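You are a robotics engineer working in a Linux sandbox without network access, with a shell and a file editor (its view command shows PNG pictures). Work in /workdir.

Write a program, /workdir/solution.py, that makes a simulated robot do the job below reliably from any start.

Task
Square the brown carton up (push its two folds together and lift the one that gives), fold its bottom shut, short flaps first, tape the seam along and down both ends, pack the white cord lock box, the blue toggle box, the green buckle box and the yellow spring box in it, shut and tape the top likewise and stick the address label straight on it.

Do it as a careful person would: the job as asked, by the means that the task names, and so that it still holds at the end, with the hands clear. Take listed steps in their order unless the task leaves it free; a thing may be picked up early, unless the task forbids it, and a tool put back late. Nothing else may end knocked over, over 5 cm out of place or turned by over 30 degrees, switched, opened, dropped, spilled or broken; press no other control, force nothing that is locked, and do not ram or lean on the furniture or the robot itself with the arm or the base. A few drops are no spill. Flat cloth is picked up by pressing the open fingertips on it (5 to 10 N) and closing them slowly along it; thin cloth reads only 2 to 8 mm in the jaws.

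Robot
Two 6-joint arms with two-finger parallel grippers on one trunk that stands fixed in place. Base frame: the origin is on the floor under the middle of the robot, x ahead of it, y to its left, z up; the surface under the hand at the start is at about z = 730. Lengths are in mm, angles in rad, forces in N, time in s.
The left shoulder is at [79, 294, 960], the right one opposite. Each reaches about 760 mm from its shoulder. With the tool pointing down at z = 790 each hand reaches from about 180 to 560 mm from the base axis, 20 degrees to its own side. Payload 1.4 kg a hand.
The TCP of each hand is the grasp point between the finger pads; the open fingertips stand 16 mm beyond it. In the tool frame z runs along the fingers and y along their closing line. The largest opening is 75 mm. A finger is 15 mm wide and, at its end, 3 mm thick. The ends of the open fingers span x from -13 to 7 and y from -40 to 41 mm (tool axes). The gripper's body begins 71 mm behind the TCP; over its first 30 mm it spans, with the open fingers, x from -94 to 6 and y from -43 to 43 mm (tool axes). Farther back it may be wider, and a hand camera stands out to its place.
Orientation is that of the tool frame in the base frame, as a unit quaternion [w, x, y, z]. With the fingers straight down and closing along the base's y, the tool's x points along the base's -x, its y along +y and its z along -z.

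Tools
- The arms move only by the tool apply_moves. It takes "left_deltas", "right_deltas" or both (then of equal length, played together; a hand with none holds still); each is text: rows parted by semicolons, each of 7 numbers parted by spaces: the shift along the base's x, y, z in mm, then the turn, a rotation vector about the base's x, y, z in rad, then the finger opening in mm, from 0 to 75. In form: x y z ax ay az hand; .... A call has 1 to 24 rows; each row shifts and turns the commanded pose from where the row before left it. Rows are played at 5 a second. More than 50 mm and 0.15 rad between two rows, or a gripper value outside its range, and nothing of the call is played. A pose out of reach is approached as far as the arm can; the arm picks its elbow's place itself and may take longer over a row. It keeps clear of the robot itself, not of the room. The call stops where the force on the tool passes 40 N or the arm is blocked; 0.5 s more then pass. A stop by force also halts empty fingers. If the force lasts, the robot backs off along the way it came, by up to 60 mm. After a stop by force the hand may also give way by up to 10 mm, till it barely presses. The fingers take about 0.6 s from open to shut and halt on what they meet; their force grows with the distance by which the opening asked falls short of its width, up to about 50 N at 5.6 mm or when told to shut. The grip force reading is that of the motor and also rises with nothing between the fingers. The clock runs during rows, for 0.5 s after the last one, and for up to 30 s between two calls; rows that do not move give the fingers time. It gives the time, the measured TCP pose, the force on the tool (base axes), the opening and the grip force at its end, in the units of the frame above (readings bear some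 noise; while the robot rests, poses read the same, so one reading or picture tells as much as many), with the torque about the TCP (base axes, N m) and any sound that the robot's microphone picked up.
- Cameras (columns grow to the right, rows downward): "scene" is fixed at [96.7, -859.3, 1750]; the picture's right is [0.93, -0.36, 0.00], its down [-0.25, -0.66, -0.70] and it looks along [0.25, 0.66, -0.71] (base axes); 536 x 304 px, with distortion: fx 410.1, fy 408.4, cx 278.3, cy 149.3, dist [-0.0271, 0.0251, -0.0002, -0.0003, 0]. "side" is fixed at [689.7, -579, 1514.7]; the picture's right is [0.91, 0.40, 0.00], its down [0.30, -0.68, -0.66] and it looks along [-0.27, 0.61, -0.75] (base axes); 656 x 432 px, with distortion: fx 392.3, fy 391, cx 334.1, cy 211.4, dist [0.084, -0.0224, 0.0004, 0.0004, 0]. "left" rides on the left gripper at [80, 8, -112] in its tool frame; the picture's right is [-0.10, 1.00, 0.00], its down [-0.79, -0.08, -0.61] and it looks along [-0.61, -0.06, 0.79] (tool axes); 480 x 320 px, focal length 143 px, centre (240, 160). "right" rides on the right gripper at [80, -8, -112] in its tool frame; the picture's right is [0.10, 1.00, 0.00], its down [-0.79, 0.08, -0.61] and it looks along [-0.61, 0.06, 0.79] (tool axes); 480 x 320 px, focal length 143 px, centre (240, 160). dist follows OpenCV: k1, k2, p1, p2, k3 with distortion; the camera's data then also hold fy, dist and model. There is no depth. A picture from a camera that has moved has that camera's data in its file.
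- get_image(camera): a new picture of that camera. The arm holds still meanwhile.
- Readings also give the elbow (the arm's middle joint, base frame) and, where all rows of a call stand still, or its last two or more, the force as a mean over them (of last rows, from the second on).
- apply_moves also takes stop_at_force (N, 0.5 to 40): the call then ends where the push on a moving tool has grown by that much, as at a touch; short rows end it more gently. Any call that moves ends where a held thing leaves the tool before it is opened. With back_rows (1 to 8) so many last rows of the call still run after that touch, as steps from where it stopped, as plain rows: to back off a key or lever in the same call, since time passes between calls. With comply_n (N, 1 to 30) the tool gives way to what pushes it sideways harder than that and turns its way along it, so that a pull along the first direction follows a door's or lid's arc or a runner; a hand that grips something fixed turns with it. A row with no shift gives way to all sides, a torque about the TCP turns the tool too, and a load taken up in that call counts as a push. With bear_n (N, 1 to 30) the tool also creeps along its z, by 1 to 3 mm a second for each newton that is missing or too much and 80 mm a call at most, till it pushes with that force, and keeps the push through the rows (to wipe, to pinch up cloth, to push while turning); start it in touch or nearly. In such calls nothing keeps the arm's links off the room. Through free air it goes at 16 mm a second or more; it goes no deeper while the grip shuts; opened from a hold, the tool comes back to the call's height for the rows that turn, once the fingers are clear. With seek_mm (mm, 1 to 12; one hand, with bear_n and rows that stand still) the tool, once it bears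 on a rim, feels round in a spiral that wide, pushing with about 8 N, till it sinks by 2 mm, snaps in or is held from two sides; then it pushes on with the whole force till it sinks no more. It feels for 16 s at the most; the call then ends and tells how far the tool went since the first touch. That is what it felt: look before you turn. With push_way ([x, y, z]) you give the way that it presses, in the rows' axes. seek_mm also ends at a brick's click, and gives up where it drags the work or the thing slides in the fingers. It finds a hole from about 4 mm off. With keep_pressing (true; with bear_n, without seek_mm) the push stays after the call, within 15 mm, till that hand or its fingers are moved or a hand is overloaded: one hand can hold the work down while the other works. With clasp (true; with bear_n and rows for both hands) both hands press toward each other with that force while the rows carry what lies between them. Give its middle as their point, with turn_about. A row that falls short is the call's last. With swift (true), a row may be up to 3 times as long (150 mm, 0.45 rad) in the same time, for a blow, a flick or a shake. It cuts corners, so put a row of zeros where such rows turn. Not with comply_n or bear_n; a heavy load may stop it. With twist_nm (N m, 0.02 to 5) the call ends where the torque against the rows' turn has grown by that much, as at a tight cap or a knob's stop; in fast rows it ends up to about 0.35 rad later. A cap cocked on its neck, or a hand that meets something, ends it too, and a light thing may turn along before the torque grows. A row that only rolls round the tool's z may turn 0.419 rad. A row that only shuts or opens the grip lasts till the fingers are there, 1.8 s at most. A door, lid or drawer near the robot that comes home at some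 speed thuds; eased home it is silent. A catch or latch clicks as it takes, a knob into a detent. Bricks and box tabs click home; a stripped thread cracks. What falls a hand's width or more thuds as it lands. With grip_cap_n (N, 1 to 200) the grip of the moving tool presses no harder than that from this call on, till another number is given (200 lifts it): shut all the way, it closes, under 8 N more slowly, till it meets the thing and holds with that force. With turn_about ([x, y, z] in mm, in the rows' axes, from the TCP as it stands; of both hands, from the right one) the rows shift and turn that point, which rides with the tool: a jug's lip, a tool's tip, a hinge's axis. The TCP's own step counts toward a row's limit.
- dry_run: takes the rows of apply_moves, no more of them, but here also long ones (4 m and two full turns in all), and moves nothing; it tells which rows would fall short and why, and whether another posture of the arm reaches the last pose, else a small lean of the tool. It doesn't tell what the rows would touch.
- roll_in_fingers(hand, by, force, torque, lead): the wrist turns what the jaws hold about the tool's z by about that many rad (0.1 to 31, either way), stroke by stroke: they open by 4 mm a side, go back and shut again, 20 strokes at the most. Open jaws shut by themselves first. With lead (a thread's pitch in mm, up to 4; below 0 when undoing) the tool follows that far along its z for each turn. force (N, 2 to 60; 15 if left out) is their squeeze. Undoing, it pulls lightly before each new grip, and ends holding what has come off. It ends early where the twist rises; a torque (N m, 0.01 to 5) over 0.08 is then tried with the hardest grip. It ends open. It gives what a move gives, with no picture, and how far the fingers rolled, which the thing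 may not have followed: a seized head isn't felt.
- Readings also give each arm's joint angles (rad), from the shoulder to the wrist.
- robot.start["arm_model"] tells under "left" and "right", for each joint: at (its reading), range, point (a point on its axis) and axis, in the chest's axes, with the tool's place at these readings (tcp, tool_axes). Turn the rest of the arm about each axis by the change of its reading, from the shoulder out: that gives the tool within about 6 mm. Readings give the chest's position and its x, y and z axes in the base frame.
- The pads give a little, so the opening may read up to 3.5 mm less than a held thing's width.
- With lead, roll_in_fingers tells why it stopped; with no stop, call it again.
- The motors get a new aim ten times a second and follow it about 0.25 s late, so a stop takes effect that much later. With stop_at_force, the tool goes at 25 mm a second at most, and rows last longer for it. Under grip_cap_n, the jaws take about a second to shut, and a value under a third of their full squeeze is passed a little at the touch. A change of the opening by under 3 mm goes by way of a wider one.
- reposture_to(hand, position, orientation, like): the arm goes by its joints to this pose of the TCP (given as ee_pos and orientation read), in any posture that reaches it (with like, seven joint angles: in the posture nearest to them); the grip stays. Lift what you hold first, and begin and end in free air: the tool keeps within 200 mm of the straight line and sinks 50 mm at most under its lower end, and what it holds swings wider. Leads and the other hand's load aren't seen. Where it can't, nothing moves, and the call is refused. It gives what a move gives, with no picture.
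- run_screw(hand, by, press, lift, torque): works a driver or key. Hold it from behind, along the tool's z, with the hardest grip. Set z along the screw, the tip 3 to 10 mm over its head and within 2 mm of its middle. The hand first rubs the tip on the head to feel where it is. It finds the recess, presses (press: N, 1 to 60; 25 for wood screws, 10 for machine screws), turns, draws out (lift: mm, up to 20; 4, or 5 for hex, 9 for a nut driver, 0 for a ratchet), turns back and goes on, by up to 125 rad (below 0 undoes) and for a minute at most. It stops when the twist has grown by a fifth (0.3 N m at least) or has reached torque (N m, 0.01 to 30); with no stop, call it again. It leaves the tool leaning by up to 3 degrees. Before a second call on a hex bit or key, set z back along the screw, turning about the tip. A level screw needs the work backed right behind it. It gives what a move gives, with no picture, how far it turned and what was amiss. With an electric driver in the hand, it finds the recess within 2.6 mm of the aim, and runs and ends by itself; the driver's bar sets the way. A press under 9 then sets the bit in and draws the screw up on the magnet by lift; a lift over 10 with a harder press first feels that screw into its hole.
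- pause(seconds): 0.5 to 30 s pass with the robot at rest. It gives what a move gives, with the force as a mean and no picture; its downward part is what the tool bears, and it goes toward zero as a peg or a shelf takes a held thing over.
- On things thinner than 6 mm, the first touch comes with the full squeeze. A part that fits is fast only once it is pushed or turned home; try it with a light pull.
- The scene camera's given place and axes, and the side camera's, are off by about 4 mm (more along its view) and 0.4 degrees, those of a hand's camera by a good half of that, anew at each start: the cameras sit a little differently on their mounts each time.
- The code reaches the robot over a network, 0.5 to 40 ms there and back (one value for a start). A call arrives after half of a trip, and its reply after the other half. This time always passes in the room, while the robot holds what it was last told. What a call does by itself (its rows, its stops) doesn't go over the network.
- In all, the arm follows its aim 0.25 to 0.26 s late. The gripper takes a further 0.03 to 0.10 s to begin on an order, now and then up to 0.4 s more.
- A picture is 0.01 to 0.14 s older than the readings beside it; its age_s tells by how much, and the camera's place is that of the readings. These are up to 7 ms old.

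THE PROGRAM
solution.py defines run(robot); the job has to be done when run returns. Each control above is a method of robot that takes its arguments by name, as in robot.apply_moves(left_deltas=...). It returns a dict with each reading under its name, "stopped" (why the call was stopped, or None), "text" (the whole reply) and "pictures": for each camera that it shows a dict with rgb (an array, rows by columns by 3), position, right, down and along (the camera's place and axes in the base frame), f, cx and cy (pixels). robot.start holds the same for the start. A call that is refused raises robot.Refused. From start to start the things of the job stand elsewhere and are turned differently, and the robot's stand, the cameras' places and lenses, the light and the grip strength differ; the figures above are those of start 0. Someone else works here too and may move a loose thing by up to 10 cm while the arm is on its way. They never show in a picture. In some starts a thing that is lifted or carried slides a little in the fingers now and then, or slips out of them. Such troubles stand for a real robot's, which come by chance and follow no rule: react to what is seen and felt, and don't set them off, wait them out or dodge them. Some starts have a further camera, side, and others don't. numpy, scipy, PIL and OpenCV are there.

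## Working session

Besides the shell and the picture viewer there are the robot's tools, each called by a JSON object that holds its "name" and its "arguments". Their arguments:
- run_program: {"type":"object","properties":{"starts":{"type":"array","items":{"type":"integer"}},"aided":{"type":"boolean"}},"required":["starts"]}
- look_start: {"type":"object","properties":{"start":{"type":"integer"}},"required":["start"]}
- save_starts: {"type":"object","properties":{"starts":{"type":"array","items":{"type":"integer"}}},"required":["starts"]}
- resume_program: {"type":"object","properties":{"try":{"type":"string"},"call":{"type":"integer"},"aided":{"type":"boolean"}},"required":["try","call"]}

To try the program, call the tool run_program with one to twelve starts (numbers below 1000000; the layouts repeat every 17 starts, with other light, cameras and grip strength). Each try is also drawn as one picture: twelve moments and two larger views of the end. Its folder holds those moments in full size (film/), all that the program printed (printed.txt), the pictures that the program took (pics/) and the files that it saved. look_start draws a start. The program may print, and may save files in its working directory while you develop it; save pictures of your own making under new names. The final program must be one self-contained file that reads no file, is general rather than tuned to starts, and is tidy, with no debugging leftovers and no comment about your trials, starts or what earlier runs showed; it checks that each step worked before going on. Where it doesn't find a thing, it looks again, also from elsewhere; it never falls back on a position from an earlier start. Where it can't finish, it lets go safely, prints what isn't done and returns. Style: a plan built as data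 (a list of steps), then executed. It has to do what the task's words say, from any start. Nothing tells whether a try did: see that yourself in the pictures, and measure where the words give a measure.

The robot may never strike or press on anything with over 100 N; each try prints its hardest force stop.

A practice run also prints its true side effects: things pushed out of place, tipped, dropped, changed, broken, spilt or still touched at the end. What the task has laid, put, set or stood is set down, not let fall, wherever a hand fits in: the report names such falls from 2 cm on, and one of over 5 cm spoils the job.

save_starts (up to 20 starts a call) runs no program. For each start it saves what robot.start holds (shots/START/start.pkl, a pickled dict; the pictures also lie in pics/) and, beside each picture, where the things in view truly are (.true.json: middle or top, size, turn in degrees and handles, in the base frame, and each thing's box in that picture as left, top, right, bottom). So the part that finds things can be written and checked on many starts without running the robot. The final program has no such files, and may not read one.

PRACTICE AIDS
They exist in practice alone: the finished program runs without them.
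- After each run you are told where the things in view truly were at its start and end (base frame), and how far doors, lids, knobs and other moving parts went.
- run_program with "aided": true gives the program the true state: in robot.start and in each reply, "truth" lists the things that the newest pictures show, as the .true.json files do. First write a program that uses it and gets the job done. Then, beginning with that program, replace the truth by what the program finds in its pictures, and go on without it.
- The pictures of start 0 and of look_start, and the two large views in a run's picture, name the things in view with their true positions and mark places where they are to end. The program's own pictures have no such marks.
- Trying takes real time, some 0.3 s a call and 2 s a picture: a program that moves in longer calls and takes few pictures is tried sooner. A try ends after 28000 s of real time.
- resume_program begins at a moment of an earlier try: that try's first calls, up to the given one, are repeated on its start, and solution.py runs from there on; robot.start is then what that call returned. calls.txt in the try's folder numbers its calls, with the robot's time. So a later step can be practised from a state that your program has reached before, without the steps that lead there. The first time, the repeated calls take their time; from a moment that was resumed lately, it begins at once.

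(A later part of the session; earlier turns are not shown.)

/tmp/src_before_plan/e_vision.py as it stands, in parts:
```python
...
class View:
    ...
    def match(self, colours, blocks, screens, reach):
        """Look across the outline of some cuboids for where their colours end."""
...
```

{"name": "run_program", "arguments": {"starts": [0,1,4,7,8,10], "aided": true}}

```text
start 0: the program ran to its end; ended at 314 s after 208 calls; force stops 0; side effects: pk carton is still touched; picture: runs/077_start0/film.png
truly, at the start (base frame, mm): brown carton middle [360.0, -31.0, 732.0], turned -71.0 degrees; white cord lock box middle [332.0, 212.0, 748.0], turned 29.0 degrees; brown carton inside top [322.0, -44.0, 808.0], turned -71.0 degrees; blue toggle box middle [457.0, 361.0, 748.0], turned 37.0 degrees; green buckle box middle [471.0, 257.0, 748.0], turned 160.0 degrees; yellow spring box middle [592.0, 223.0, 748.0], turned 68.0 degrees; address label middle [638.0, -318.0, 805.0], turned -106.0 degrees; brown carton left bottom flap middle [273.0, -24.0, 738.0], turned to 0.0 degrees (shut 90.0, open 0.0); brown carton front bottom flap middle [280.0, -58.0, 732.0], turned to 0.0 degrees (shut 90.0, open 0.0); brown carton left wall middle [348.0, 2.0, 738.0], turned to 2.0 degrees (shut 90.0, open 0.0); brown carton back bottom flap middle [329.0, -200.0, 741.0], turned to 0.0 degrees (shut 90.0, open 0.0); brown carton left top flap middle [424.0, 28.0, 738.0], turned to 0.0 degrees (shut 90.0, open 0.0); brown carton back wall middle [408.0, -173.0, 741.0], turned to 178.0 degrees (shut 90.0, open 0.0); brown carton front top flap middle [439.0, -4.0, 732.0], turned to 0.0 degrees (shut 90.0, open 0.0); brown carton right bottom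 flap middle [344.0, -232.0, 734.0], turned to -0.0 degrees (shut 90.0, open 0.0); brown carton back top flap middle [488.0, -145.0, 741.0], turned to 0.0 degrees (shut 90.0, open 0.0)
truly, at the end (base frame, mm): brown carton middle [399.0, 21.0, 732.0], turned -89.0 degrees; white cord lock box middle [375.0, 416.0, 748.0], turned 0.0 degrees; brown carton inside top [360.0, 21.0, 808.0], turned -89.0 degrees; blue toggle box middle [457.0, 361.0, 748.0], turned 37.0 degrees; green buckle box middle [349.0, 323.0, 748.0], turned 155.0 degrees; yellow spring box middle [592.0, 223.0, 748.0], turned 68.0 degrees; address label middle [638.0, -318.0, 805.0], turned -106.0 degrees; brown carton right wall middle [401.0, -164.0, 734.0], turned to 2.0 degrees (shut 90.0, open 0.0); brown carton left wall middle [399.0, 56.0, 738.0], turned to 2.0 degrees (shut 90.0, open 0.0); brown carton right bottom flap middle [321.0, -165.0, 734.0], turned to -0.0 degrees (shut 90.0, open 0.0); brown carton back wall middle [401.0, -129.0, 741.0], turned to 178.0 degrees (shut 90.0, open 0.0); brown carton left top flap middle [479.0, 57.0, 738.0], turned to 0.0 degrees (shut 90.0, open 0.0); brown carton left bottom flap middle [319.0, 55.0, 738.0], turned to 0.0 degrees (shut 90.0, open 0.0); brown carton right top flap middle [481.0, -163.0, 734.0], turned to -0.0 degrees (shut 90.0, open 0.0); red tape gun middle [415.0, -349.0, 759.0], turned -5.0 degrees; brown carton back bottom flap middle [317.0, -130.0, 741.0], turned to 0.0 degrees (shut 90.0, open 0.0)
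truly, parts that move: brown carton left bottom flap turns from 90 (shut) to 0 (open) degrees: 0 at the start, 0 to 0 on the way, 0 at the end; brown carton front bottom flap turns from 90 (shut) to 0 (open) degrees: 0 at the start, 0 to 0.1 on the way, 0.1 at the end; brown carton left wall turns from 90 (shut) to 0 (open) degrees: 2 at the start, 2 to 7.2 on the way, 2 at the end; brown carton back bottom flap turns from 90 (shut) to 0 (open) degrees: 0 at the start, 0 to 0 on the way, 0 at the end; brown carton left top flap turns from 90 (shut) to 0 (open) degrees: 0 at the start, 0 to 0 on the way, 0 at the end; brown carton back wall turns from 90 (shut) to 0 (open) degrees: 178 at the start, 172.8 to 178 on the way, 178 at the end; brown carton front top flap turns from 90 (shut) to 0 (open) degrees: 0 at the start, 0 to 0.1 on the way, 0.1 at the end; brown carton right bottom flap turns from 90 (shut) to 0 (open) degrees: -0 at the start, -0 to -0 on the way, -0 at the end
#120 open the flat carton: the arm stopped (stopped in row 5 (right hand): the arm was blocked; the commanded pose is now the measured one)
#164 open the flat carton: the arm stopped (stopped in row 5 (right hand): the arm was blocked; the commanded pose is now the measured one)
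#208 open the flat carton: the arm stopped (stopped in row 5 (right hand): the arm was blocked; the commanded pose is now the measured one)
END step 1 troubles #208 sim 314 real 548 cpu 33 pics 73

start 1: the program ran to its end; ended at 742 s after 440 calls; force stops 0; side effects: none; picture: runs/077_start1/film.png
truly, at the start (base frame, mm): white cord lock box middle [693.0, 300.0, 748.0], turned -23.0 degrees; brown carton inside top [458.0, 123.0, 808.0], turned -90.0 degrees; blue toggle box middle [652.0, 437.0, 748.0], turned -132.0 degrees; green buckle box middle [469.0, 429.0, 748.0], turned -12.0 degrees; yellow spring box middle [538.0, 504.0, 748.0], turned -176.0 degrees; address label middle [693.0, -257.0, 805.0], turned -90.0 degrees; brown carton back bottom flap middle [414.0, -27.0, 741.0], turned to 0.0 degrees (shut 90.0, open 0.0); brown carton front bottom flap middle [414.0, 123.0, 732.0], turned to 0.0 degrees (shut 90.0, open 0.0); brown carton back wall middle [498.0, -27.0, 741.0], turned to 178.0 degrees (shut 90.0, open 0.0); brown carton left bottom flap middle [418.0, 158.0, 738.0], turned to 0.0 degrees (shut 90.0, open 0.0); brown carton left wall middle [498.0, 158.0, 738.0], turned to 2.0 degrees (shut 90.0, open 0.0); brown carton back top flap middle [582.0, -27.0, 741.0], turned to 0.0 degrees (shut 90.0, open 0.0); brown carton left top flap middle [578.0, 158.0, 738.0], turned to 0.0 degrees (shut 90.0, open 0.0); brown carton front top flap middle [582.0, 123.0, 732.0], turned to 0.0 degrees (shut 90.0, open 0.0)
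truly, at the end (base frame, mm): brown carton middle [538.0, 44.0, 851.0], turned 130.0 degrees; white cord lock box middle [693.0, 300.0, 748.0], turned -23.0 degrees; brown carton inside top [480.0, -6.0, 891.0], turned 130.0 degrees; blue toggle box middle [652.0, 437.0, 748.0], turned -132.0 degrees; green buckle box middle [469.0, 429.0, 748.0], turned -12.0 degrees; yellow spring box middle [538.0, 504.0, 748.0], turned -176.0 degrees; address label middle [693.0, -257.0, 805.0], turned -90.0 degrees; brown carton front bottom flap middle [509.0, 19.0, 897.0], turned to 90.5 degrees (shut 90.0, open 0.0); brown carton left bottom flap middle [526.0, -59.0, 887.0], turned to 99.4 degrees (shut 90.0, open 0.0); brown carton back bottom flap middle [446.0, -26.0, 897.0], turned to 90.5 degrees (shut 90.0, open 0.0); brown carton left wall middle [549.0, -89.0, 851.0], turned to 87.6 degrees (shut 90.0, open 0.0); brown carton right bottom flap middle [429.0, 53.0, 887.0], turned to 98.9 degrees (shut 90.0, open 0.0); brown carton back wall middle [417.0, -50.0, 851.0], turned to 92.4 degrees (shut 90.0, open 0.0); brown carton right wall middle [406.0, 82.0, 851.0], turned to 87.6 degrees (shut 90.0, open 0.0); brown carton left top flap middle [549.0, -89.0, 772.0], turned to 0.0 degrees (shut 90.0, open 0.0); brown carton back top flap middle [417.0, -50.0, 768.0], turned to 0.0 degrees (shut 90.0, open 0.0)
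truly, parts that move: brown carton back bottom flap turns from 90 (shut) to 0 (open) degrees: 0 at the start, -1.5 to 90.6 on the way, 90.5 at the end; brown carton front bottom flap turns from 90 (shut) to 0 (open) degrees: 0 at the start, -1.5 to 90.6 on the way, 90.5 at the end; brown carton back wall turns from 90 (shut) to 0 (open) degrees: 178 at the start, 45 to 178 on the way, 92.4 at the end; brown carton left bottom flap turns from 90 (shut) to 0 (open) degrees: 0 at the start, 0 to 163.9 on the way, 99.4 at the end; brown carton left wall turns from 90 (shut) to 0 (open) degrees: 2 at the start, 2 to 135 on the way, 87.6 at the end; brown carton back top flap turns from 90 (shut) to 0 (open) degrees: 0 at the start, -3.4 to 2.3 on the way, 0 at the end; brown carton left top flap turns from 90 (shut) to 0 (open) degrees: 0 at the start, 0 to 0 on the way, 0 at the end; brown carton front top flap turns from 90 (shut) to 0 (open) degrees: 0 at the start, -2 to 3.4 on the way, 1.2 at the end
#228 tape the bottom from one end: the gun has moved
#356 tape the bottom from the other end: the gun has moved
END step 10 time #440 sim 742 real 1321 cpu 74 pics 158

start 4: the program ran to its end; ended at 375 s after 240 calls; force stops 0; side effects: none; picture: runs/077_start4/film.png
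truly, at the start (base frame, mm): white cord lock box middle [525.0, 378.0, 748.0], turned 149.0 degrees; brown carton inside top [408.0, 23.0, 808.0], turned -90.0 degrees; blue toggle box middle [325.0, 371.0, 748.0], turned -108.0 degrees; green buckle box middle [616.0, 167.0, 748.0], turned -173.0 degrees; yellow spring box middle [493.0, 209.0, 748.0], turned 143.0 degrees; address label middle [643.0, -357.0, 805.0], turned -90.0 degrees; brown carton back bottom flap middle [364.0, -127.0, 741.0], turned to 0.0 degrees (shut 90.0, open 0.0); brown carton left bottom flap middle [368.0, 58.0, 738.0], turned to 0.0 degrees (shut 90.0, open 0.0); brown carton front bottom flap middle [364.0, 23.0, 732.0], turned to 0.0 degrees (shut 90.0, open 0.0); brown carton right bottom flap middle [368.0, -162.0, 734.0], turned to -0.0 degrees (shut 90.0, open 0.0); brown carton left wall middle [448.0, 58.0, 738.0], turned to 2.0 degrees (shut 90.0, open 0.0); brown carton back wall middle [448.0, -127.0, 741.0], turned to 178.0 degrees (shut 90.0, open 0.0); brown carton right wall middle [448.0, -162.0, 734.0], turned to 2.0 degrees (shut 90.0, open 0.0); brown carton left top flap middle [528.0, 58.0, 738.0], turned to 0.0 degrees (shut 90.0, open 0.0); brown carton front top flap middle [532.0, 23.0, 732.0], turned to 0.0 degrees (shut 90.0, open 0.0); brown carton back top flap middle [532.0, -127.0, 741.0], turned to 0.0 degrees (shut 90.0, open 0.0)
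truly, at the end (base frame, mm): brown carton middle [314.0, -65.0, 851.0], turned -74.0 degrees; white cord lock box middle [525.0, 378.0, 748.0], turned 149.0 degrees; brown carton inside top [388.0, -44.0, 891.0], turned -74.0 degrees; blue toggle box middle [325.0, 371.0, 748.0], turned -108.0 degrees; green buckle box middle [616.0, 167.0, 748.0], turned -173.0 degrees; yellow spring box middle [493.0, 228.0, 748.0], turned 154.0 degrees; address label middle [643.0, -357.0, 805.0], turned -90.0 degrees; brown carton right wall middle [420.0, -154.0, 851.0], turned to 87.4 degrees (shut 90.0, open 0.0); brown carton right bottom flap middle [411.0, -118.0, 887.0], turned to 99.2 degrees (shut 90.0, open 0.0); brown carton front bottom flap middle [314.0, -66.0, 935.0], turned to -1.1 degrees (shut 90.0, open 0.0); brown carton left wall middle [357.0, 61.0, 851.0], turned to 87.4 degrees (shut 90.0, open 0.0); brown carton right top flap middle [420.0, -154.0, 772.0], turned to -0.0 degrees (shut 90.0, open 0.0); brown carton left bottom flap middle [366.0, 24.0, 887.0], turned to 99.5 degrees (shut 90.0, open 0.0); brown carton front top flap middle [315.0, -65.0, 768.0], turned to 1.4 degrees (shut 90.0, open 0.0); brown carton back bottom flap middle [446.0, -33.0, 931.0], turned to 28.6 degrees (shut 90.0, open 0.0); brown carton left top flap middle [358.0, 60.0, 772.0], turned to 1.2 degrees (shut 90.0, open 0.0)
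truly, parts that move: brown carton back bottom flap turns from 90 (shut) to 0 (open) degrees: 0 at the start, -1.5 to 54.6 on the way, 28.6 at the end; brown carton left bottom flap turns from 90 (shut) to 0 (open) degrees: 0 at the start, 0 to 163.9 on the way, 99.5 at the end; brown carton front bottom flap turns from 90 (shut) to 0 (open) degrees: 0 at the start, -1.5 to 0.1 on the way, -1.1 at the end; brown carton right bottom flap turns from 90 (shut) to 0 (open) degrees: -0 at the start, -0 to 163.6 on the way, 99.2 at the end; brown carton left wall turns from 90 (shut) to 0 (open) degrees: 2 at the start, 2 to 135 on the way, 87.4 at the end; brown carton back wall turns from 90 (shut) to 0 (open) degrees: 178 at the start, 45 to 178 on the way, 92.6 at the end; brown carton right wall turns from 90 (shut) to 0 (open) degrees: 2 at the start, 2 to 135 on the way, 87.4 at the end; brown carton left top flap turns from 90 (shut) to 0 (open) degrees: 0 at the start, 0 to 1.3 on the way, 1.2 at the end
#79 open the flat carton: the arm stopped (stopped in row 5 (right hand): the arm was blocked (hand on something outside); the commanded pose is now the measured one)
#231 fold the far bottom flap: the long flap does not fold
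#240 fold the far bottom flap: no room for the hands
END step 5 troubles #240 sim 375 real 689 cpu 39 pics 88

start 7: the program ran to its end; ended at 503 s after 289 calls; force stops 0; side effects: pk carton back bottom is still touched; pk carton front bottom is still touched; pk gun is still touched; picture: runs/077_start7/film.png
truly, at the start (base frame, mm): white cord lock box middle [598.0, 183.0, 748.0], turned 31.0 degrees; brown carton inside top [365.0, 108.0, 808.0], turned -89.0 degrees; blue toggle box middle [323.0, 342.0, 748.0], turned -47.0 degrees; green buckle box middle [601.0, 33.0, 748.0], turned 62.0 degrees; yellow spring box middle [455.0, 328.0, 748.0], turned -171.0 degrees; address label middle [607.0, -334.0, 805.0], turned -54.0 degrees; brown carton back bottom flap middle [324.0, -43.0, 741.0], turned to 0.0 degrees (shut 90.0, open 0.0); brown carton right bottom flap middle [329.0, -78.0, 734.0], turned to -0.0 degrees (shut 90.0, open 0.0); brown carton back wall middle [408.0, -41.0, 741.0], turned to 178.0 degrees (shut 90.0, open 0.0); brown carton right wall middle [409.0, -76.0, 734.0], turned to 2.0 degrees (shut 90.0, open 0.0); brown carton left bottom flap middle [324.0, 142.0, 738.0], turned to 0.0 degrees (shut 90.0, open 0.0); brown carton front bottom flap middle [321.0, 107.0, 732.0], turned to 0.0 degrees (shut 90.0, open 0.0); brown carton left wall middle [404.0, 144.0, 738.0], turned to 2.0 degrees (shut 90.0, open 0.0); brown carton back top flap middle [492.0, -39.0, 741.0], turned to 0.0 degrees (shut 90.0, open 0.0); brown carton right top flap middle [488.0, -74.0, 734.0], turned to -0.0 degrees (shut 90.0, open 0.0); brown carton left top flap middle [483.0, 146.0, 738.0], turned to 0.0 degrees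 (shut 90.0, open 0.0)
truly, at the end (base frame, mm): brown carton middle [335.0, -27.0, 851.0], turned -68.0 degrees; white cord lock box middle [598.0, 183.0, 748.0], turned 31.0 degrees; brown carton inside top [406.0, 2.0, 891.0], turned -68.0 degrees; blue toggle box middle [323.0, 342.0, 748.0], turned -47.0 degrees; green buckle box middle [605.0, 34.0, 748.0], turned 64.0 degrees; yellow spring box middle [455.0, 328.0, 748.0], turned -171.0 degrees; address label middle [607.0, -334.0, 805.0], turned -54.0 degrees; brown carton left bottom flap middle [378.0, 67.0, 887.0], turned to 99.3 degrees (shut 90.0, open 0.0); brown carton left wall middle [365.0, 103.0, 851.0], turned to 87.4 degrees (shut 90.0, open 0.0); red tape gun middle [485.0, -196.0, 1062.0], turned 98.0 degrees; brown carton front bottom flap middle [370.0, -12.0, 897.0], turned to 90.5 degrees (shut 90.0, open 0.0); brown carton back bottom flap middle [444.0, 10.0, 897.0], turned to 90.6 degrees (shut 90.0, open 0.0); brown carton back wall middle [479.0, 25.0, 851.0], turned to 92.6 degrees (shut 90.0, open 0.0); brown carton left top flap middle [365.0, 103.0, 771.0], turned to 0.0 degrees (shut 90.0, open 0.0); brown carton right bottom flap middle [436.0, -69.0, 887.0], turned to 99.5 degrees (shut 90.0, open 0.0); brown carton front top flap middle [334.0, -27.0, 768.0], turned to -1.0 degrees (shut 90.0, open 0.0)
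truly, parts that move: brown carton back bottom flap turns from 90 (shut) to 0 (open) degrees: 0 at the start, 0 to 90.6 on the way, 90.6 at the end; brown carton right bottom flap turns from 90 (shut) to 0 (open) degrees: -0 at the start, -0 to 163.8 on the way, 99.5 at the end; brown carton back wall turns from 90 (shut) to 0 (open) degrees: 178 at the start, 45 to 178 on the way, 92.6 at the end; brown carton right wall turns from 90 (shut) to 0 (open) degrees: 2 at the start, 2 to 135 on the way, 87.4 at the end; brown carton left bottom flap turns from 90 (shut) to 0 (open) degrees: 0 at the start, 0 to 163.6 on the way, 99.3 at the end; brown carton front bottom flap turns from 90 (shut) to 0 (open) degrees: 0 at the start, 0 to 90.5 on the way, 90.5 at the end; brown carton left wall turns from 90 (shut) to 0 (open) degrees: 2 at the start, 2 to 135 on the way, 87.4 at the end; brown carton back top flap turns from 90 (shut) to 0 (open) degrees: 0 at the start, -1.7 to 7.1 on the way, 2 at the end
#184 fold the far bottom flap: the long flap does not fold
#193 fold the far bottom flap: no room for the hands
#289 tape the bottom from one end: the gun has slid in the fingers
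END step 7 troubles #289 sim 502 real 908 cpu 64 pics 103

start 8: the program ran to its end; ended at 405 s after 268 calls; force stops 0; side effects: pk carton is still touched; pk carton back bottom is still touched; picture: runs/077_start8/film.png
truly, at the start (base frame, mm): white cord lock box middle [350.0, 257.0, 748.0], turned 120.0 degrees; brown carton inside top [322.0, 34.0, 808.0], turned -82.0 degrees; blue toggle box middle [375.0, 363.0, 748.0], turned 6.0 degrees; green buckle box middle [483.0, 292.0, 748.0], turned -109.0 degrees; yellow spring box middle [568.0, 93.0, 748.0], turned 106.0 degrees; address label middle [534.0, -265.0, 805.0], turned -110.0 degrees; brown carton back bottom flap middle [300.0, -121.0, 741.0], turned to 0.0 degrees (shut 90.0, open 0.0); brown carton front bottom flap middle [279.0, 27.0, 732.0], turned to 0.0 degrees (shut 90.0, open 0.0); brown carton left bottom flap middle [277.0, 63.0, 738.0], turned to 0.0 degrees (shut 90.0, open 0.0); brown carton back wall middle [383.0, -109.0, 741.0], turned to 178.0 degrees (shut 90.0, open 0.0); brown carton right bottom flap middle [309.0, -155.0, 734.0], turned to -0.0 degrees (shut 90.0, open 0.0); brown carton left wall middle [357.0, 74.0, 738.0], turned to 2.0 degrees (shut 90.0, open 0.0); brown carton left top flap middle [436.0, 86.0, 738.0], turned to 0.0 degrees (shut 90.0, open 0.0); brown carton right wall middle [388.0, -144.0, 734.0], turned to 2.0 degrees (shut 90.0, open 0.0); brown carton back top flap middle [466.0, -97.0, 741.0], turned to 0.0 degrees (shut 90.0, open 0.0); brown carton front top flap middle [445.0, 51.0, 732.0], turned to 0.0 degrees (shut 90.0, open 0.0)
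truly, at the end (base frame, mm): brown carton middle [326.0, -21.0, 851.0], turned -76.0 degrees; brown carton inside top [400.0, -2.0, 891.0], turned -76.0 degrees; blue toggle box middle [375.0, 363.0, 748.0], turned 6.0 degrees; yellow spring box middle [568.0, 93.0, 748.0], turned 106.0 degrees; address label middle [534.0, -265.0, 805.0], turned -110.0 degrees; brown carton back bottom flap middle [454.0, 5.0, 927.0], turned to 37.7 degrees (shut 90.0, open 0.0); brown carton front bottom flap middle [326.0, -21.0, 935.0], turned to 0.1 degrees (shut 90.0, open 0.0); brown carton back wall middle [476.0, 11.0, 851.0], turned to 92.6 degrees (shut 90.0, open 0.0); brown carton right bottom flap middle [421.0, -77.0, 887.0], turned to 99.8 degrees (shut 90.0, open 0.0); brown carton left bottom flap middle [381.0, 66.0, 887.0], turned to 99.7 degrees (shut 90.0, open 0.0); brown carton front top flap middle [329.0, -20.0, 768.0], turned to 4.1 degrees (shut 90.0, open 0.0); brown carton right wall middle [429.0, -114.0, 851.0], turned to 87.4 degrees (shut 90.0, open 0.0); brown carton left wall middle [374.0, 103.0, 851.0], turned to 87.4 degrees (shut 90.0, open 0.0); brown carton back top flap middle [477.0, 11.0, 768.0], turned to -1.4 degrees (shut 90.0, open 0.0); brown carton left top flap middle [374.0, 103.0, 771.0], turned to 0.0 degrees (shut 90.0, open 0.0); brown carton right top flap middle [429.0, -114.0, 771.0], turned to -0.0 degrees (shut 90.0, open 0.0)
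truly, parts that move: brown carton back bottom flap turns from 90 (shut) to 0 (open) degrees: 0 at the start, 0 to 37.7 on the way, 37.7 at the end; brown carton front bottom flap turns from 90 (shut) to 0 (open) degrees: 0 at the start, 0 to 0.1 on the way, 0.1 at the end; brown carton left bottom flap turns from 90 (shut) to 0 (open) degrees: 0 at the start, 0 to 163.8 on the way, 99.7 at the end; brown carton back wall turns from 90 (shut) to 0 (open) degrees: 178 at the start, 45 to 178 on the way, 92.6 at the end; brown carton right bottom flap turns from 90 (shut) to 0 (open) degrees: -0 at the start, -0 to 163.9 on the way, 99.8 at the end; brown carton left wall turns from 90 (shut) to 0 (open) degrees: 2 at the start, 2 to 135 on the way, 87.4 at the end; brown carton left top flap turns from 90 (shut) to 0 (open) degrees: 0 at the start, 0 to 0 on the way, 0 at the end; brown carton right wall turns from 90 (shut) to 0 (open) degrees: 2 at the start, 2 to 135 on the way, 87.4 at the end
#104 open the flat carton: the arm stopped (stopped in row 5 (right hand): the arm was blocked; the commanded pose is now the measured one)
#131 open the flat carton: the arm stopped (stopped in row 5 (right hand): the arm was blocked; the commanded pose is now the measured one)
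#268 fold the far bottom flap: the long flap does not fold
END step 5 troubles #268 sim 404 real 690 cpu 43 pics 101

start 10: the program ran to its end; ended at 231 s after 154 calls; force stops 0; side effects: pk carton is still touched; pk carton left is still touched; picture: runs/077_start10/film.png
truly, at the start (base frame, mm): white cord lock box middle [570.0, 158.0, 748.0], turned 14.0 degrees; brown carton inside top [472.0, -46.0, 808.0], turned -96.0 degrees; blue toggle box middle [483.0, 324.0, 748.0], turned -38.0 degrees; green buckle box middle [713.0, 143.0, 748.0], turned 82.0 degrees; yellow spring box middle [691.0, 337.0, 748.0], turned 1.0 degrees; address label middle [680.0, -236.0, 805.0], turned -107.0 degrees; brown carton back bottom flap middle [411.0, -190.0, 741.0], turned to 0.0 degrees (shut 90.0, open 0.0); brown carton front bottom flap middle [428.0, -41.0, 732.0], turned to 0.0 degrees (shut 90.0, open 0.0); brown carton left bottom flap middle [436.0, -7.0, 738.0], turned to 0.0 degrees (shut 90.0, open 0.0); brown carton back wall middle [495.0, -199.0, 741.0], turned to 178.0 degrees (shut 90.0, open 0.0); brown carton right wall middle [491.0, -235.0, 734.0], turned to 2.0 degrees (shut 90.0, open 0.0); brown carton left wall middle [515.0, -16.0, 738.0], turned to 2.0 degrees (shut 90.0, open 0.0); brown carton back top flap middle [578.0, -209.0, 741.0], turned to 0.0 degrees (shut 90.0, open 0.0); brown carton right top flap middle [570.0, -243.0, 734.0], turned to -0.0 degrees (shut 90.0, open 0.0); brown carton front top flap middle [595.0, -60.0, 732.0], turned to 0.0 degrees (shut 90.0, open 0.0); brown carton left top flap middle [595.0, -24.0, 738.0], turned to 0.0 degrees (shut 90.0, open 0.0)
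truly, at the end (base frame, mm): brown carton middle [508.0, -37.0, 732.0], turned -98.0 degrees; white cord lock box middle [433.0, 418.0, 748.0], turned 0.0 degrees; brown carton inside top [469.0, -31.0, 808.0], turned -98.0 degrees; blue toggle box middle [483.0, 324.0, 748.0], turned -38.0 degrees; green buckle box middle [713.0, 143.0, 748.0], turned 82.0 degrees; yellow spring box middle [691.0, 337.0, 748.0], turned 1.0 degrees; address label middle [680.0, -236.0, 805.0], turned -107.0 degrees; brown carton right wall middle [483.0, -220.0, 734.0], turned to 2.0 degrees (shut 90.0, open 0.0); brown carton left wall middle [513.0, -2.0, 738.0], turned to 2.0 degrees (shut 90.0, open 0.0); brown carton back wall middle [488.0, -185.0, 741.0], turned to 178.0 degrees (shut 90.0, open 0.0); brown carton left bottom flap middle [433.0, 9.0, 738.0], turned to 0.0 degrees (shut 90.0, open 0.0); brown carton right top flap middle [562.0, -231.0, 734.0], turned to -0.0 degrees (shut 90.0, open 0.0); brown carton left top flap middle [592.0, -13.0, 738.0], turned to 0.0 degrees (shut 90.0, open 0.0); brown carton back bottom flap middle [405.0, -174.0, 741.0], turned to 0.1 degrees (shut 90.0, open 0.0); brown carton front bottom flap middle [425.0, -25.0, 732.0], turned to 0.1 degrees (shut 90.0, open 0.0); brown carton back top flap middle [571.0, -196.0, 741.0], turned to 0.1 degrees (shut 90.0, open 0.0)
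truly, parts that move: brown carton back bottom flap turns from 90 (shut) to 0 (open) degrees: 0 at the start, 0 to 0.1 on the way, 0.1 at the end; brown carton front bottom flap turns from 90 (shut) to 0 (open) degrees: 0 at the start, 0 to 0.1 on the way, 0.1 at the end; brown carton left bottom flap turns from 90 (shut) to 0 (open) degrees: 0 at the start, 0 to 0 on the way, 0 at the end; brown carton back wall turns from 90 (shut) to 0 (open) degrees: 178 at the start, 178 to 178 on the way, 178 at the end; brown carton right wall turns from 90 (shut) to 0 (open) degrees: 2 at the start, 2 to 2 on the way, 2 at the end; brown carton left wall turns from 90 (shut) to 0 (open) degrees: 2 at the start, 2 to 2 on the way, 2 at the end; brown carton back top flap turns from 90 (shut) to 0 (open) degrees: 0 at the start, 0 to 0.1 on the way, 0.1 at the end; brown carton right top flap turns from 90 (shut) to 0 (open) degrees: -0 at the start, -0 to -0 on the way, -0 at the end
#94 open the flat carton: the arm stopped (stopped in row 5 (right hand): the arm was blocked; the commanded pose is now the measured one)
#124 open the flat carton: the arm stopped (stopped in row 5 (right hand): the arm was blocked; the commanded pose is now the measured one)
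#154 open the flat carton: the arm stopped (stopped in row 5 (right hand): the arm was blocked; the commanded pose is now the measured one)
END step 1 troubles #154 sim 231 real 387 cpu 27 pics 53
```

```bash
cd /workdir; grep -v 'heard: rip' runs/077_start1/log.txt | cut -c1-170 | sed 's/  */ /g; s/\.\([] ]\)/\1/g'
```

```text
== 0 find the things #0 0s real 0 cpu 1
== 1 open the flat carton #43 82s real 140 cpu 21
#43 82s see carton 156/0 d0.9 lrs 504,50/90 sk-88 [0 0 0 0] lies err [ 6 2 -0] 0.4 sk-88 fl[nan 0 -0 0]
#43 82s confirm green 1/0 d44.4 rs 472,435/-12 err [3 6 0] 0.3
#43 82s confirm gun 76/21 d1.3 ls 536,-356/1
#43 82s confirm yellow 16/2 d7.4 rs 541,502/13 err [ 3 -2 0] 8.6
#43 82s confirm white 26/5 d3.4 rs 700,306/-22 err [7 6 0] 1.2
#43 82s confirm blue 44/28 d3.2 rs 657,443/48 err [5 6 0] -0.1
#43 drag carton 450,-45/90 [30, 30]
#50 100s confirm carton 149/4 d0.7 lrs 504,49/90 sk-88 [0 0 0 0] lies err [ 6 1 -0] -0.0 sk-88 fl[ 0 0 -0 nan]
#58 111s see carton 135/10 d0.7 lrs 461,-23/91 sk-88 [0 0 0 0] lies err [ 7 0 -0] -0.0 sk-88 fl[ 0 nan -0 nan]
#64 121s confirm carton 155/5 d0.7 lrs 460,-23/91 sk-88 [0 0 0 0] lies err [ 6 0 -0] 0.2 sk-88 fl[ 0 0 nan 0]
#67 127s opening L[-2 -1 -1][-1 5 6] R[ 0 -6 1][-1 -8 -0] true 454,-19/91 sk-88 [ 0 0 nan 0] lies
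#69 128s opening L[-2 -1 -1][1 8 7] R[-3 -4 -5][ -0 -12 -1] true 452,-18/90 sk-88 [ 0 0 nan 0] lies
#71 130s opening L[-2 -1 -2][ 0 12 7] R[-3 -5 -3][ 0 -19 0] true 453,-18/90 sk-88 [ 0 0 nan 0] lies
#73 131s opening L[-2 0 -2][ 0 18 7] R[-3 -4 -3][ 1 -21 0] true 453,-17/90 sk-85 [ 0 0 nan 0] lies
#75 132s opening L[-2 -1 -2][ 0 23 7] R[-2 -4 -3][ 0 -22 0] true 453,-17/90 sk-84 [ 0 0 nan 0] lies
#77 134s opening L[-2 1 -2][-0 18 6] R[7 1 7][ -1 -20 4] true 458,-13/92 sk-71 [0 0 0 0] lies
#79 136s opening L[-2 0 -1][-1 9 7] R[10 5 10][ 1 -10 3] true 460,-4/93 sk-58 [ 0 0 0 nan] lies
#81 138s opening L[-2 -0 -1][-0 4 8] R[ 7 5 10][ 0 -5 3] true 460,6/93 sk-44 [ 0 nan 0 nan] lies
#83 140s opening L[-2 0 -1][1 5 8] R[ 6 3 11][-2 -5 3] true 460,20/93 sk-31 [ 0 nan 0 nan] lies
#85 141s opening L[-2 0 -1][0 3 8] R[ 4 4 12][-1 -4 2] true 459,37/93 sk-15 [ 0 nan 0 nan] lies
#94 156s see carton 131/6 d0.9 lrs 462,-7/91 sk-63 [-1 -1 -0 0] lies err [ 5 1 -1] 0.2 sk-63 fl[ 0 nan 0 nan]
== 2 square the carton up #94 156s real 256 cpu 24
#100 160s confirm carton 144/4 d0.9 lrs 462,-6/91 sk-63 [-1 -1 -1 0] lies err [ 5 2 -0] 0.5 sk-63 fl[ 0 0 0 nan]
#104 172s hooked L[-3 -1 -2][-1 1 3] R[3 4 4][-1 -2 0] true 457,90/93 sk17 [ 0 0 0 nan] lies
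#108 179s left off L[-2 2 -0][-0 0 0] R[ 0 -2 -1][-1 0 3]
#110 186s over L[-2 2 -0][2 1 1] R[ 9 -11 14][-2 -4 8] true 466,150/93 sk45 [nan 0 0 0] lies
#117 192s see carton 151/7 d0.9 lrs 470,100/93 sk1 [-1 -1 -2 -0] lies err [ 4 4 -0] 0.6 sk0 fl[nan 0 0 0]
== 3 stand the carton bottom up #117 192s real 332 cpu 24
#117 192s confirm green 108/19 d1.5 lrs 472,436/-12 err [3 7 0] 0.5
#117 192s confirm gun 119/33 d1.1 ls 535,-354/-3
#117 192s confirm yellow 92/34 d1.8 lrs 542,510/3 err [4 6 0] -0.9
#117 192s confirm white 2/0 d21.9 lrs 700,306/-22 err [7 6 0] 1.1
#117 192s confirm blue 95/22 d2.1 lrs 657,443/47 err [5 6 0] -1.5
#117 clasp 410,-95/85 [30, 30]
#123 207s confirm carton 205/6 d1.3 lrs 471,101/93 sk-0 [-1 -2 -2 -0] lies err [ 5 5 -0] 0.2 sk0 fl[ 0 0 0 nan]
#130 217s see carton 217/5 d1.1 lrs 508,-103/84 sk2 [-0 -2 -2 0] err [6 3 0] 0.2 sk2 fl[ 0 0 -0 nan]
== 4 fold the short bottom flaps #130 217s real 392 cpu 31
#130 217s confirm green 29/14 d4.3 rs 473,436/-13 err [4 7 0] -1.4
#130 217s confirm gun 74/21 d0.8 lrs 536,-356/0 err [10 1 0] 0.2
#130 217s confirm yellow 0/0 d59.4 rs 542,510/3 err [4 6 0] -0.9
#130 217s confirm white 11/0 d6.3 rs 700,307/-23 err [7 7 0] 0.4
#130 217s confirm blue 6/2 d14.7 rs 658,440/54 err [6 3 0] 6.4
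#130 clasp 410,-50/85 [30, 30]
#136 230s confirm carton 218/11 d0.9 lrs 509,-103/84 sk3 [-0 -1 -2 1] err [7 3 0] 0.1 sk2 fl[ 0 0 -0 nan]
#143 241s see carton 207/17 d0.9 lrs 411,-47/86 sk5 [ 0 -1 -2 2] err [8 3 0] 0.1 sk5 fl[ 0 0 -0 nan]
#149 251s confirm carton 205/6 d0.8 lrs 409,-47/86 sk5 [-1 -2 -1 1] err [6 3 0] 0.4 sk5 fl[ 0 0 -0 -0]
#151 271s short held L[ 2 9 -0][ 0 -4 4] R[-1 -3 2][1 4 5] true 404,-45/86 sk3 [164 -1 163 nan]
#157 276s see carton 191/18 d0.8 lrs 410,-42/86 sk3 [92 -3 92 -1] err [6 3 0] 0.4 sk3 fl[105 -1 105 -2]
== 5 fold the far bottom flap #157 276s real 519 cpu 42
#164 293s confirm carton 140/19 d0.9 lrs 410,-43/85 sk2 [92 -2 18 -1] err [5 2 0] -0.5 sk3 fl[105 -1 105 -2]
#179 325s long held L[19 2 13][ 3 -1 8] R[ 0 3 -0][-1 0 -1] true 404,-44/85 sk1 [100 -1 99 66]
#186 330s see carton 129/12 d0.8 lrs 393,-42/86 sk3 [90 -2 90 39] err [6 1 0] -0.0 sk3 fl[100 -1 99 38]
== 6 fold the near bottom flap #186 330s real 627 cpu 47
#186 330s confirm green 0/0 d59.4 rs 473,436/-13 err [4 7 0] -1.4
#186 330s confirm gun 116/27 d1.2 ls 535,-355/-1
#186 330s confirm yellow 19/9 d4.7 rs 541,507/8 err [3 3 0] 4.0
#186 330s confirm white 23/0 d3.5 rs 700,307/-22 err [7 7 0] 1.1
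#186 330s confirm blue 46/12 d2.8 rs 658,444/48 err [6 7 0] 0.1
#186 clasp 410,-50/85 [30, 30]
#194 350s confirm carton 223/26 d0.9 lrs 393,-41/86 sk3 [90 -2 90 39] err [6 3 0] 0.2 sk3 fl[100 -1 99 38]
#201 359s see carton 222/26 d0.9 lrs 413,-46/85 sk3 [90 -2 90 39] err [6 3 0] 0.1 sk3 fl[100 -1 99 38]
#207 374s confirm carton 122/7 d0.8 lrs 412,-45/86 sk3 [90 -6 90 38] err [5 4 0] 0.7 sk3 fl[100 -1 99 38]
#216 398s long held L[-11 -1 -1][-1 -0 11] R[-2 -1 -2][-1 1 -1] true 402,-50/86 sk3 [100 90 99 38]
#223 404s see carton 91/2 d1.1 lrs 414,-48/87 sk2 [90 51 90 37] err [4 3 0] 1.0 sk3 fl[100 53 99 38]
== 7 tape the bottom from one end #223 404s real 737 cpu 57
#223 404s see gun 56/21 d1.6 ls 537,-361/8
#228 409s confirm gun 59/18 d1.0 lrs 537,-356/0 err [11 1 0] 0.5
#228 TROUBLE tape the bottom from one end: the gun has moved
#236 422s see carton 229/15 d0.8 lrs 415,-48/86 sk3 [90 53 90 38] err [6 3 0] 0.4 sk3 fl[100 53 99 38]
#236 422s see gun 100/16 d1.0 lrs 535,-357/0 err [ 9 -0 0] 0.2
#241 430s confirm gun 54/15 d1.0 lrs 538,-356/1 err [12 1 0] 0.6
#248 put gun 390,-435/75
#257 453s see gun 55/18 d1.1 lrs 389,-427/75 err [7 2 0] 1.1
#263 462s confirm gun 81/23 d0.6 lrs 390,-432/76 err [ 8 -3 0] 1.6
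#273 483s confirm carton 104/6 d1.4 ls 414,-47/86 sk2 [90 51 90 37] err [5 4 0] 0.4 sk3 fl[100 53 99 38]
#277 489s confirm carton 43/20 d2.2 ls 411,-48/86 sk2 [90 90 90 90] err [3 2 0] 0.5 sk3 fl[100 91 99 84]
#278 489s held right 105/46 d1.0 lrs 397,-257/73 err [ 4 -0 0] -5.3 tilt 90
#283 498s steer L[ 6 -0 -2][ 1 -0 25] R[ 2 -3 -2][ 0 -6 -5]
#284 500s steer L[ 6 -0 -2][ 1 1 25] R[ 1 -3 -3][-1 -5 -6]
#285 502s steer L[ 6 -0 -2][ 1 -0 24] R[ 1 -3 -3][-1 -5 -6]
#290 509s steer L[ 2 1 -4][ 3 -1 25] R[ 1 -1 -1][-0 0 -0]
#291 510s steer L[ 2 1 -4][ 3 -1 25] R[ 3 -1 -0][-1 -0 4]
#292 512s steer L[ 1 1 -4][ 2 -1 25] R[ 2 -5 -1][-2 -2 2]
#293 514s steer L[ 1 1 -4][ 3 -1 25] R[ 2 -5 -0][-0 -1 2]
#293 514s tacked L[ 1 1 -4][ 3 -1 25] R[ 2 -5 -0][-0 -1 2] true 402,-50/86 sk2 [100 91 99 90] roller [-36 -5 12] swing 0 axis [ 1 57 0]
#297 524s steer L[-2 0 -0][ 0 -0 1] R[ 3 -6 -0][-0 -2 2]
#298 526s steer L[-2 0 0][0 0 0] R[ 3 -6 0][-1 -2 2]
#299 528s steer L[-4 0 -1][ 1 -1 0] R[ 4 -6 -0][-1 -2 2]
 !! 300 heard: snap
#300 531s cut L[-4 0 -1][0 0 1] R[3 0 7][-1 -0 1] true 408,-53/86 sk2 [100 90 99 90] roller [131 -1 1] swing -25 axis [ 1 57 -0]
#302 put gun 390,-432/76
#311 552s see carton 142/3 d1.0 ls 413,-51/86 sk3 [90 90 90 90] err [5 3 0] 0.5 sk2 fl[100 90 99 nan]
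#311 552s tape [3 4 7 7 6 6 6 7 6 6]
== 8 turn the carton round #311 552s real 1014 cpu 65
#312 552s confirm gun 78/15 d0.6 lrs 391,-431/77 err [ 8 -2 0] 1.1
#312 552s confirm green 77/12 d1.9 ls 473,435/-12 err [4 6 0] -0.0
#312 552s confirm yellow 68/14 d2.3 ls 542,509/1 err [4 5 0] -2.9
#312 552s confirm white 47/9 d2.4 ls 699,305/-22 err [6 5 0] 0.8
#312 552s confirm blue 50/13 d2.5 ls 658,444/48 err [6 7 0] 0.0
#312 clasp 460,0/45 [30, 28]
#318 563s confirm carton 174/3 d0.8 lrs 414,-51/86 sk2 [90 90 90 90] err [6 3 0] 0.4 sk2 fl[100 90 99 90]
#325 571s see carton 173/7 d0.8 lrs 464,3/44 sk2 [90 90 90 90] err [7 4 0] -0.2 sk2 fl[100 90 99 90]
#325 571s confirm gun 42/3 d2.0 lrs 392,-431/78
#325 571s confirm green 45/6 d3.0 rs 474,435/-12 err [5 6 0] 0.2
#325 571s confirm yellow 4/0 d11.2 rs 542,509/2 err [4 5 0] -2.2
#325 571s confirm white 13/0 d5.8 rs 700,306/-22 err [7 6 0] 1.2
#325 571s confirm blue 12/0 d14.0 rs 653,447/55 err [ 1 10 0] 6.5
#325 clasp 480,-0/-50 [26, 30]
#333 588s confirm carton 114/4 d1.4 lrs 463,3/45 sk3 [90 90 90 90] err [6 4 0] 0.6 sk2 fl[100 90 99 90]
#340 596s see carton 131/2 d0.8 lrs 480,5/129 sk2 [90 90 90 90] err [6 4 0] -0.1 sk2 fl[99 90 99 90]
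== 9 tape the bottom from the other end #340 596s real 1085 cpu 67
#340 596s see gun 20/0 d38.6 ls 391,-425/76
#346 605s see gun 72/41 d1.0 slrs 394,-433/79 err [11 -4 0] 2.9
#351 611s see gun 58/7 d1.1 slrs 388,-430/69 err [ 5 -1 0] -7.2
#356 616s confirm gun 77/17 d0.6 lrs 391,-432/77 err [ 8 -3 0] 1.2
#356 TROUBLE tape the bottom from the other end: the gun has moved
#364 628s see carton 206/3 d0.9 lrs 480,5/129 sk3 [90 90 90 90] err [6 4 0] 0.3 sk2 fl[99 90 99 90]
#364 628s see gun 134/46 d1.0 lrs 389,-429/76 err [ 6 -0 0] -0.1
#369 634s confirm gun 89/37 d0.6 lrs 392,-432/77 err [ 9 -3 0] 1.3
#382 657s confirm carton 72/1 d1.3 ls 478,5/130 sk2 [90 90 90 90] err [5 4 0] 0.4 sk2 fl[99 90 99 90]
#386 663s confirm carton 46/24 d1.7 ls 478,8/132 sk1 [90 90 90 90] err [3 7 0] 2.6 sk2 fl[99 90 99 90]
#387 663s held right 55/18 d2.0 lrs 613,-157/112 err [5 1 2] 1.0 tilt 91
#393 672s steer L[-14 11 -8][-0 -0 27] R[ 7 -3 0][ 5 -3 -4]
#394 674s steer L[-14 11 -8][-1 2 28] R[ 4 -6 -7][ 4 -4 -5]
#395 676s steer L[-14 11 -8][-1 2 27] R[ 2 -5 -7][ 3 -4 -5]
#399 682s steer L[-14 11 -8][-1 1 27] R[-3 -1 1][ 0 0 -0]
#400 683s steer L[-14 11 -8][-1 0 27] R[-2 -1 1][-2 0 2]
#401 685s steer L[-14 11 -8][-1 0 27] R[ 8 -2 1][2 0 2]
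#402 687s steer L[-14 11 -8][-1 0 28] R[ 8 -4 1][1 0 2]
#402 687s tacked L[-14 11 -8][-1 0 28] R[ 8 -4 1][1 0 2] true 474,2/129 sk2 [99 91 99 91] roller [-34 -9 12] swing 1 axis [ 4 57 -1]
#406 697s steer L[-1 -1 2][-0 -1 -0] R[10 -5 1][ 1 -1 3]
#407 699s steer L[-2 -0 1][1 1 0] R[ 9 -4 1][2 1 2]
#408 701s steer L[-2 -0 1][-0 -0 1] R[ 9 -3 1][2 1 2]
 !! 409 heard: snap
#409 704s cut L[-2 -0 1][ 1 0 -0] R[4 3 7][-0 -1 1] true 478,-3/130 sk2 [99 90 99 90] roller [137 -4 1] swing -24 axis [-3 57 -2]
#411 put gun 392,-432/77
#420 724s see carton 125/2 d1.0 ls 483,1/130 sk3 [90 90 90 90] err [ 6 4 -0] 0.1 sk2 fl[99 90 nan 90]
#420 724s tape [nan nan 7 6 6 6 6 6 6 6]
#425 730s tape [nan nan 7 6 6 6 6 6 6 6]
#430 735s tape [nan nan 7 6 6 6 6 6 6 8]
#435 738s tape [nan nan 7 6 6 6 7 7 8 8]
#440 742s tape [nan nan 7 6 6 6 7 7 8 8]
== 10 lay the carton on its side #440 742s real 1320 cpu 73
#440 742s see carton 111/9 d0.9 lrs 484,0/130 sk2 [90 90 90 90] err [6 3 0] 0.4 sk2 fl[99 90 99 90]
#440 742s confirm gun 26/6 d37.8 s 384,-428/77
#440 742s confirm green 32/4 d3.2 rs 473,436/-12 err [4 7 0] -0.5
#440 742s confirm yellow 0/0 d59.4 rs 542,509/1 err [4 5 0] -2.9
#440 742s confirm white 23/4 d3.0 lrs 699,309/-22 err [6 9 0] 1.1
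#440 742s confirm blue 59/6 d1.8 lrs 656,447/49 err [ 4 10 0] 0.7
#440 clasp 425,-20/90 [30, 29]
END step 10 time #440 sim 742 real 1321 cpu 74 pics 158
```

```bash
cd /workdir; cat > tools/lg <<'EOF'
#!/bin/bash
# lg run start pattern [from to]
awk -v a=${4:-0} -v b=${5:-99999} '{ if (match($0,/#[0-9]+|!! [0-9]+/)) { s=substr($0,RSTART,RLENGTH); gsub(/[^0-9]/,"",s); n=s+0 } if (n>=a && n<=b) print }' /workdir/runs/$(printf %03d $1)_start$2/log.txt | grep -E "${3:-.}" | grep -v 'heard: rip' | cut -c1-190 | sed -E 's/ +/ /g; s/\.([] ])/\1/g; s/\[ /[/g; s/-0([] ])/0\1/g; s/^(#[0-9]+) [0-9]+s/\1/; s/ (fl)?\[(0|nan|-?[12]) (0|nan|-?[12]) (0|nan|-?[12]) (0|nan|-?[12])\]//g'
EOF
chmod +x tools/lg; for s in 0 4 7 8 10; do echo "-- $s"; tools/lg 77 $s 'opening|confirm carton.*sk-88|drag' 0 $([ $s = 0 ] && echo 165 || ([ $s = 10 ] && echo 95 || echo 200)) | grep -v 'sk-[1-6]' | sed 's/opening//; s/ lies//; s/true//'; done
```

```text
-- 0
#85 drag carton 420,-45/90 [30, 30]
#92 confirm carton 131/4 d0.7 lrs 389,-100/109 sk-88 err [5 2 0] -0.1 sk-88
#106 confirm carton 139/0 d0.8 lrs 405,-64/92 sk-88 err [3 0 0] -0.3 sk-88
#112  L[-2 1 1][0 7 9] R[-2 -5 0][-1 -10 0]  401,-60/92 sk-88
#114  L[-2 1 1][-1 11 10] R[-2 -4 -1][0 -12 -1]  401,-60/92 sk-88
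#116  L[-2 2 1][-2 14 10] R[0 -4 -1][-1 -17 0]  402,-59/92 sk-84
#118  L[-3 2 1][-2 21 10] R[2 -3 2][-1 -22 1]  402,-59/92 sk-83
#130 drag carton 420,-45/90 [30, 30]
#136 confirm carton 126/0 d0.7 lrs 406,-60/92 sk-88 err [5 1 0] -0.1 sk-88
#150 confirm carton 131/7 d0.9 lrs 406,-61/91 sk-88 err [4 0 0] -0.8 sk-88
#156  L[-3 1 2][0 7 9] R[0 -4 0][-2 -10 0]  401,-57/91 sk-88
#158  L[-2 1 1][0 9 9] R[-1 -2 0][0 -12 0]  401,-56/91 sk-88
#160  L[-3 1 1][0 15 10] R[0 -2 1][1 -18 0]  401,-56/91 sk-88
#162  L[-3 2 1][-1 21 10] R[1 -2 1][0 -22 0]  401,-56/91 sk-83
-- 4
#44 drag carton 420,-90/90 [30, 30]
#52 confirm carton 128/0 d0.7 lrs 457,-52/90 sk-88 err [9 0 0] -0.1 sk-88
#66 confirm carton 134/0 d0.8 lrs 437,-75/91 sk-88 err [8 -1 0] -0.4 sk-88
#71  L[2 -1 1][0 6 6] R[-3 -3 1][-2 -9 0]  430,-69/91 sk-88
#73  L[2 -1 1][0 7 4] R[-8 -3 -3][-1 -12 -1]  428,-69/90 sk-88
#75  L[2 -1 0][-1 13 7] R[-6 -3 1][0 -17 0]  429,-68/90 sk-88
#77  L[2 0 0][0 19 7] R[-7 -4 1][-1 -24 2]  429,-68/90 sk-83
#89 drag carton 420,-90/90 [30, 30]
#95 confirm carton 131/4 d0.7 lrs 434,-70/90 sk-88 err [8 0 0] -0.1 sk-88
#109 confirm carton 134/1 d0.8 lrs 433,-74/90 sk-88 err [8 -1 0] -0.4 sk-88
#115  L[-5 1 0][-1 6 8] R[-3 -3 0][-2 -9 0]  425,-67/90 sk-88
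#117  L[-5 1 0][-1 9 8] R[-5 -2 -2][0 -12 0]  424,-67/90 sk-88
#119  L[-5 1 -1][-2 16 10] R[-5 -2 0][-1 -18 0]  425,-67/90 sk-88
#121  L[-4 1 0][-2 20 8] R[-4 -2 1][0 -23 1]  425,-66/90 sk-83
#123  L[-4 3 -1][-1 24 9] R[-5 -1 0][-2 -29 2]  426,-64/90 sk-82
#125  L[-3 4 0][-1 17 8] R[-4 3 5][-1 -20 4]  426,-61/90 sk-72
-- 7
#41 drag carton 420,-90/90 [30, 30]
#48 confirm carton 150/0 d0.7 lrs 402,35/91 sk-88 err [-4 1 0] -0.2 sk-88
#62 confirm carton 156/0 d0.8 lrs 415,-64/92 sk-88 err [-5 1 0] -0.2 sk-88
#67  L[0 -1 -1][-1 4 4] R[-2 0 2][0 -8 0]  420,-57/92 sk-88
#69  L[1 -1 -2][-2 8 6] R[-3 0 -1][-1 -11 -1]  420,-57/92 sk-88
#71  L[1 0 -1][0 13 6] R[0 1 2][1 -18 0]  420,-57/92 sk-88
#73  L[1 1 -2][-2 18 7] R[1 1 3][1 -22 1]  421,-56/93 sk-83
#75  L[1 1 -2][-2 24 6] R[4 2 3][0 -26 4]  422,-55/93 sk-82
#77  L[1 1 -2][-2 17 6] R[4 5 8][0 -19 4]  423,-52/93 sk-71
-- 8
#41 drag carton 360,-135/90 [30, 30]
#48 confirm carton 153/2 d0.6 lrs 380,-34/98 sk-88 err [8 1 0] -0.1 sk-88
#56 drag carton 360,-135/90 [30, 30]
#62 confirm carton 165/1 d0.7 lrs 369,-110/95 sk-88 err [8 0 0] -0.1 sk-88
#70 drag carton 390,-90/80 [30, 30]
#76 confirm carton 167/0 d0.7 lrs 367,-114/94 sk-88 err [8 0 0] -0.1 sk-88
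#90 confirm carton 159/0 d0.7 lrs 374,-105/82 sk-88 err [8 -1 0] -0.0 sk-88
#96  L[-4 -1 0][1 6 7] R[-4 -4 -1][-1 -9 1]  367,-100/82 sk-88
#98  L[-4 -1 0][0 10 9] R[-2 -4 0][-1 -12 0]  367,-100/82 sk-88
#100  L[-4 0 0][1 14 7] R[-2 -4 0][-2 -18 0]  367,-99/82 sk-83
#102  L[-3 1 0][1 22 9] R[-1 -4 2][-3 -23 2]  368,-99/83 sk-82
#120 confirm carton 155/0 d0.7 lrs 374,-102/82 sk-88 err [8 -1 0] -0.1 sk-88
#123  L[-2 0 1][2 6 8] R[-5 -4 0][-3 -10 1]  366,-97/82 sk-88
#125  L[-2 -1 1][2 10 9] R[-5 -4 1][-2 -12 0]  366,-97/82 sk-88
#127  L[-2 0 1][2 14 7] R[-4 -4 2][-3 -17 0]  366,-96/82 sk-88
#129  L[-2 2 0][2 19 8] R[-2 -3 3][-3 -22 2]  367,-95/82 sk-82
#147 confirm carton 152/0 d0.7 lrs 374,-98/82 sk-88 err [8 -1 0] -0.2 sk-88
#153  L[-1 1 1][1 7 8] R[-4 -2 0][-2 -10 1]  366,-91/82 sk-88
#155  L[-2 1 0][2 10 8] R[-4 -1 1][-2 -12 0]  366,-91/82 sk-88
#157  L[-1 2 0][0 13 7] R[-3 -2 2][-2 -17 1]  367,-91/82 sk-83
#159  L[-2 3 0][3 20 8] R[-2 -1 3][-4 -22 1]  367,-90/82 sk-82
#161  L[-1 4 0][4 25 10] R[-1 -2 2][-4 -28 2]  368,-89/82 sk-82
#163  L[-1 3 0][3 18 9] R[1 2 6][-4 -20 5]  369,-86/82 sk-72
-- 10
#60 drag carton 510,-135/90 [30, 30]
#66 confirm carton 109/0 d0.8 lrs 512,-126/84 sk-88 err [9 -2 0] 0.4 sk-88
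#80 confirm carton 137/0 d0.8 lrs 511,-129/83 sk-88 err [8 -4 0] -0.4 sk-88
#86  L[0 1 2][1 7 9] R[0 -2 1][-1 -8 0]  504,-119/84 sk-88
#88  L[0 1 1][1 9 9] R[-3 -1 -2][-1 -11 0]  503,-119/84 sk-88
#90  L[1 1 1][0 14 10] R[-3 -1 -1][-3 -16 0]  504,-119/84 sk-88
#92  L[1 1 2][2 19 9] R[-3 -1 0][-4 -22 -1]  504,-119/84 sk-88
```

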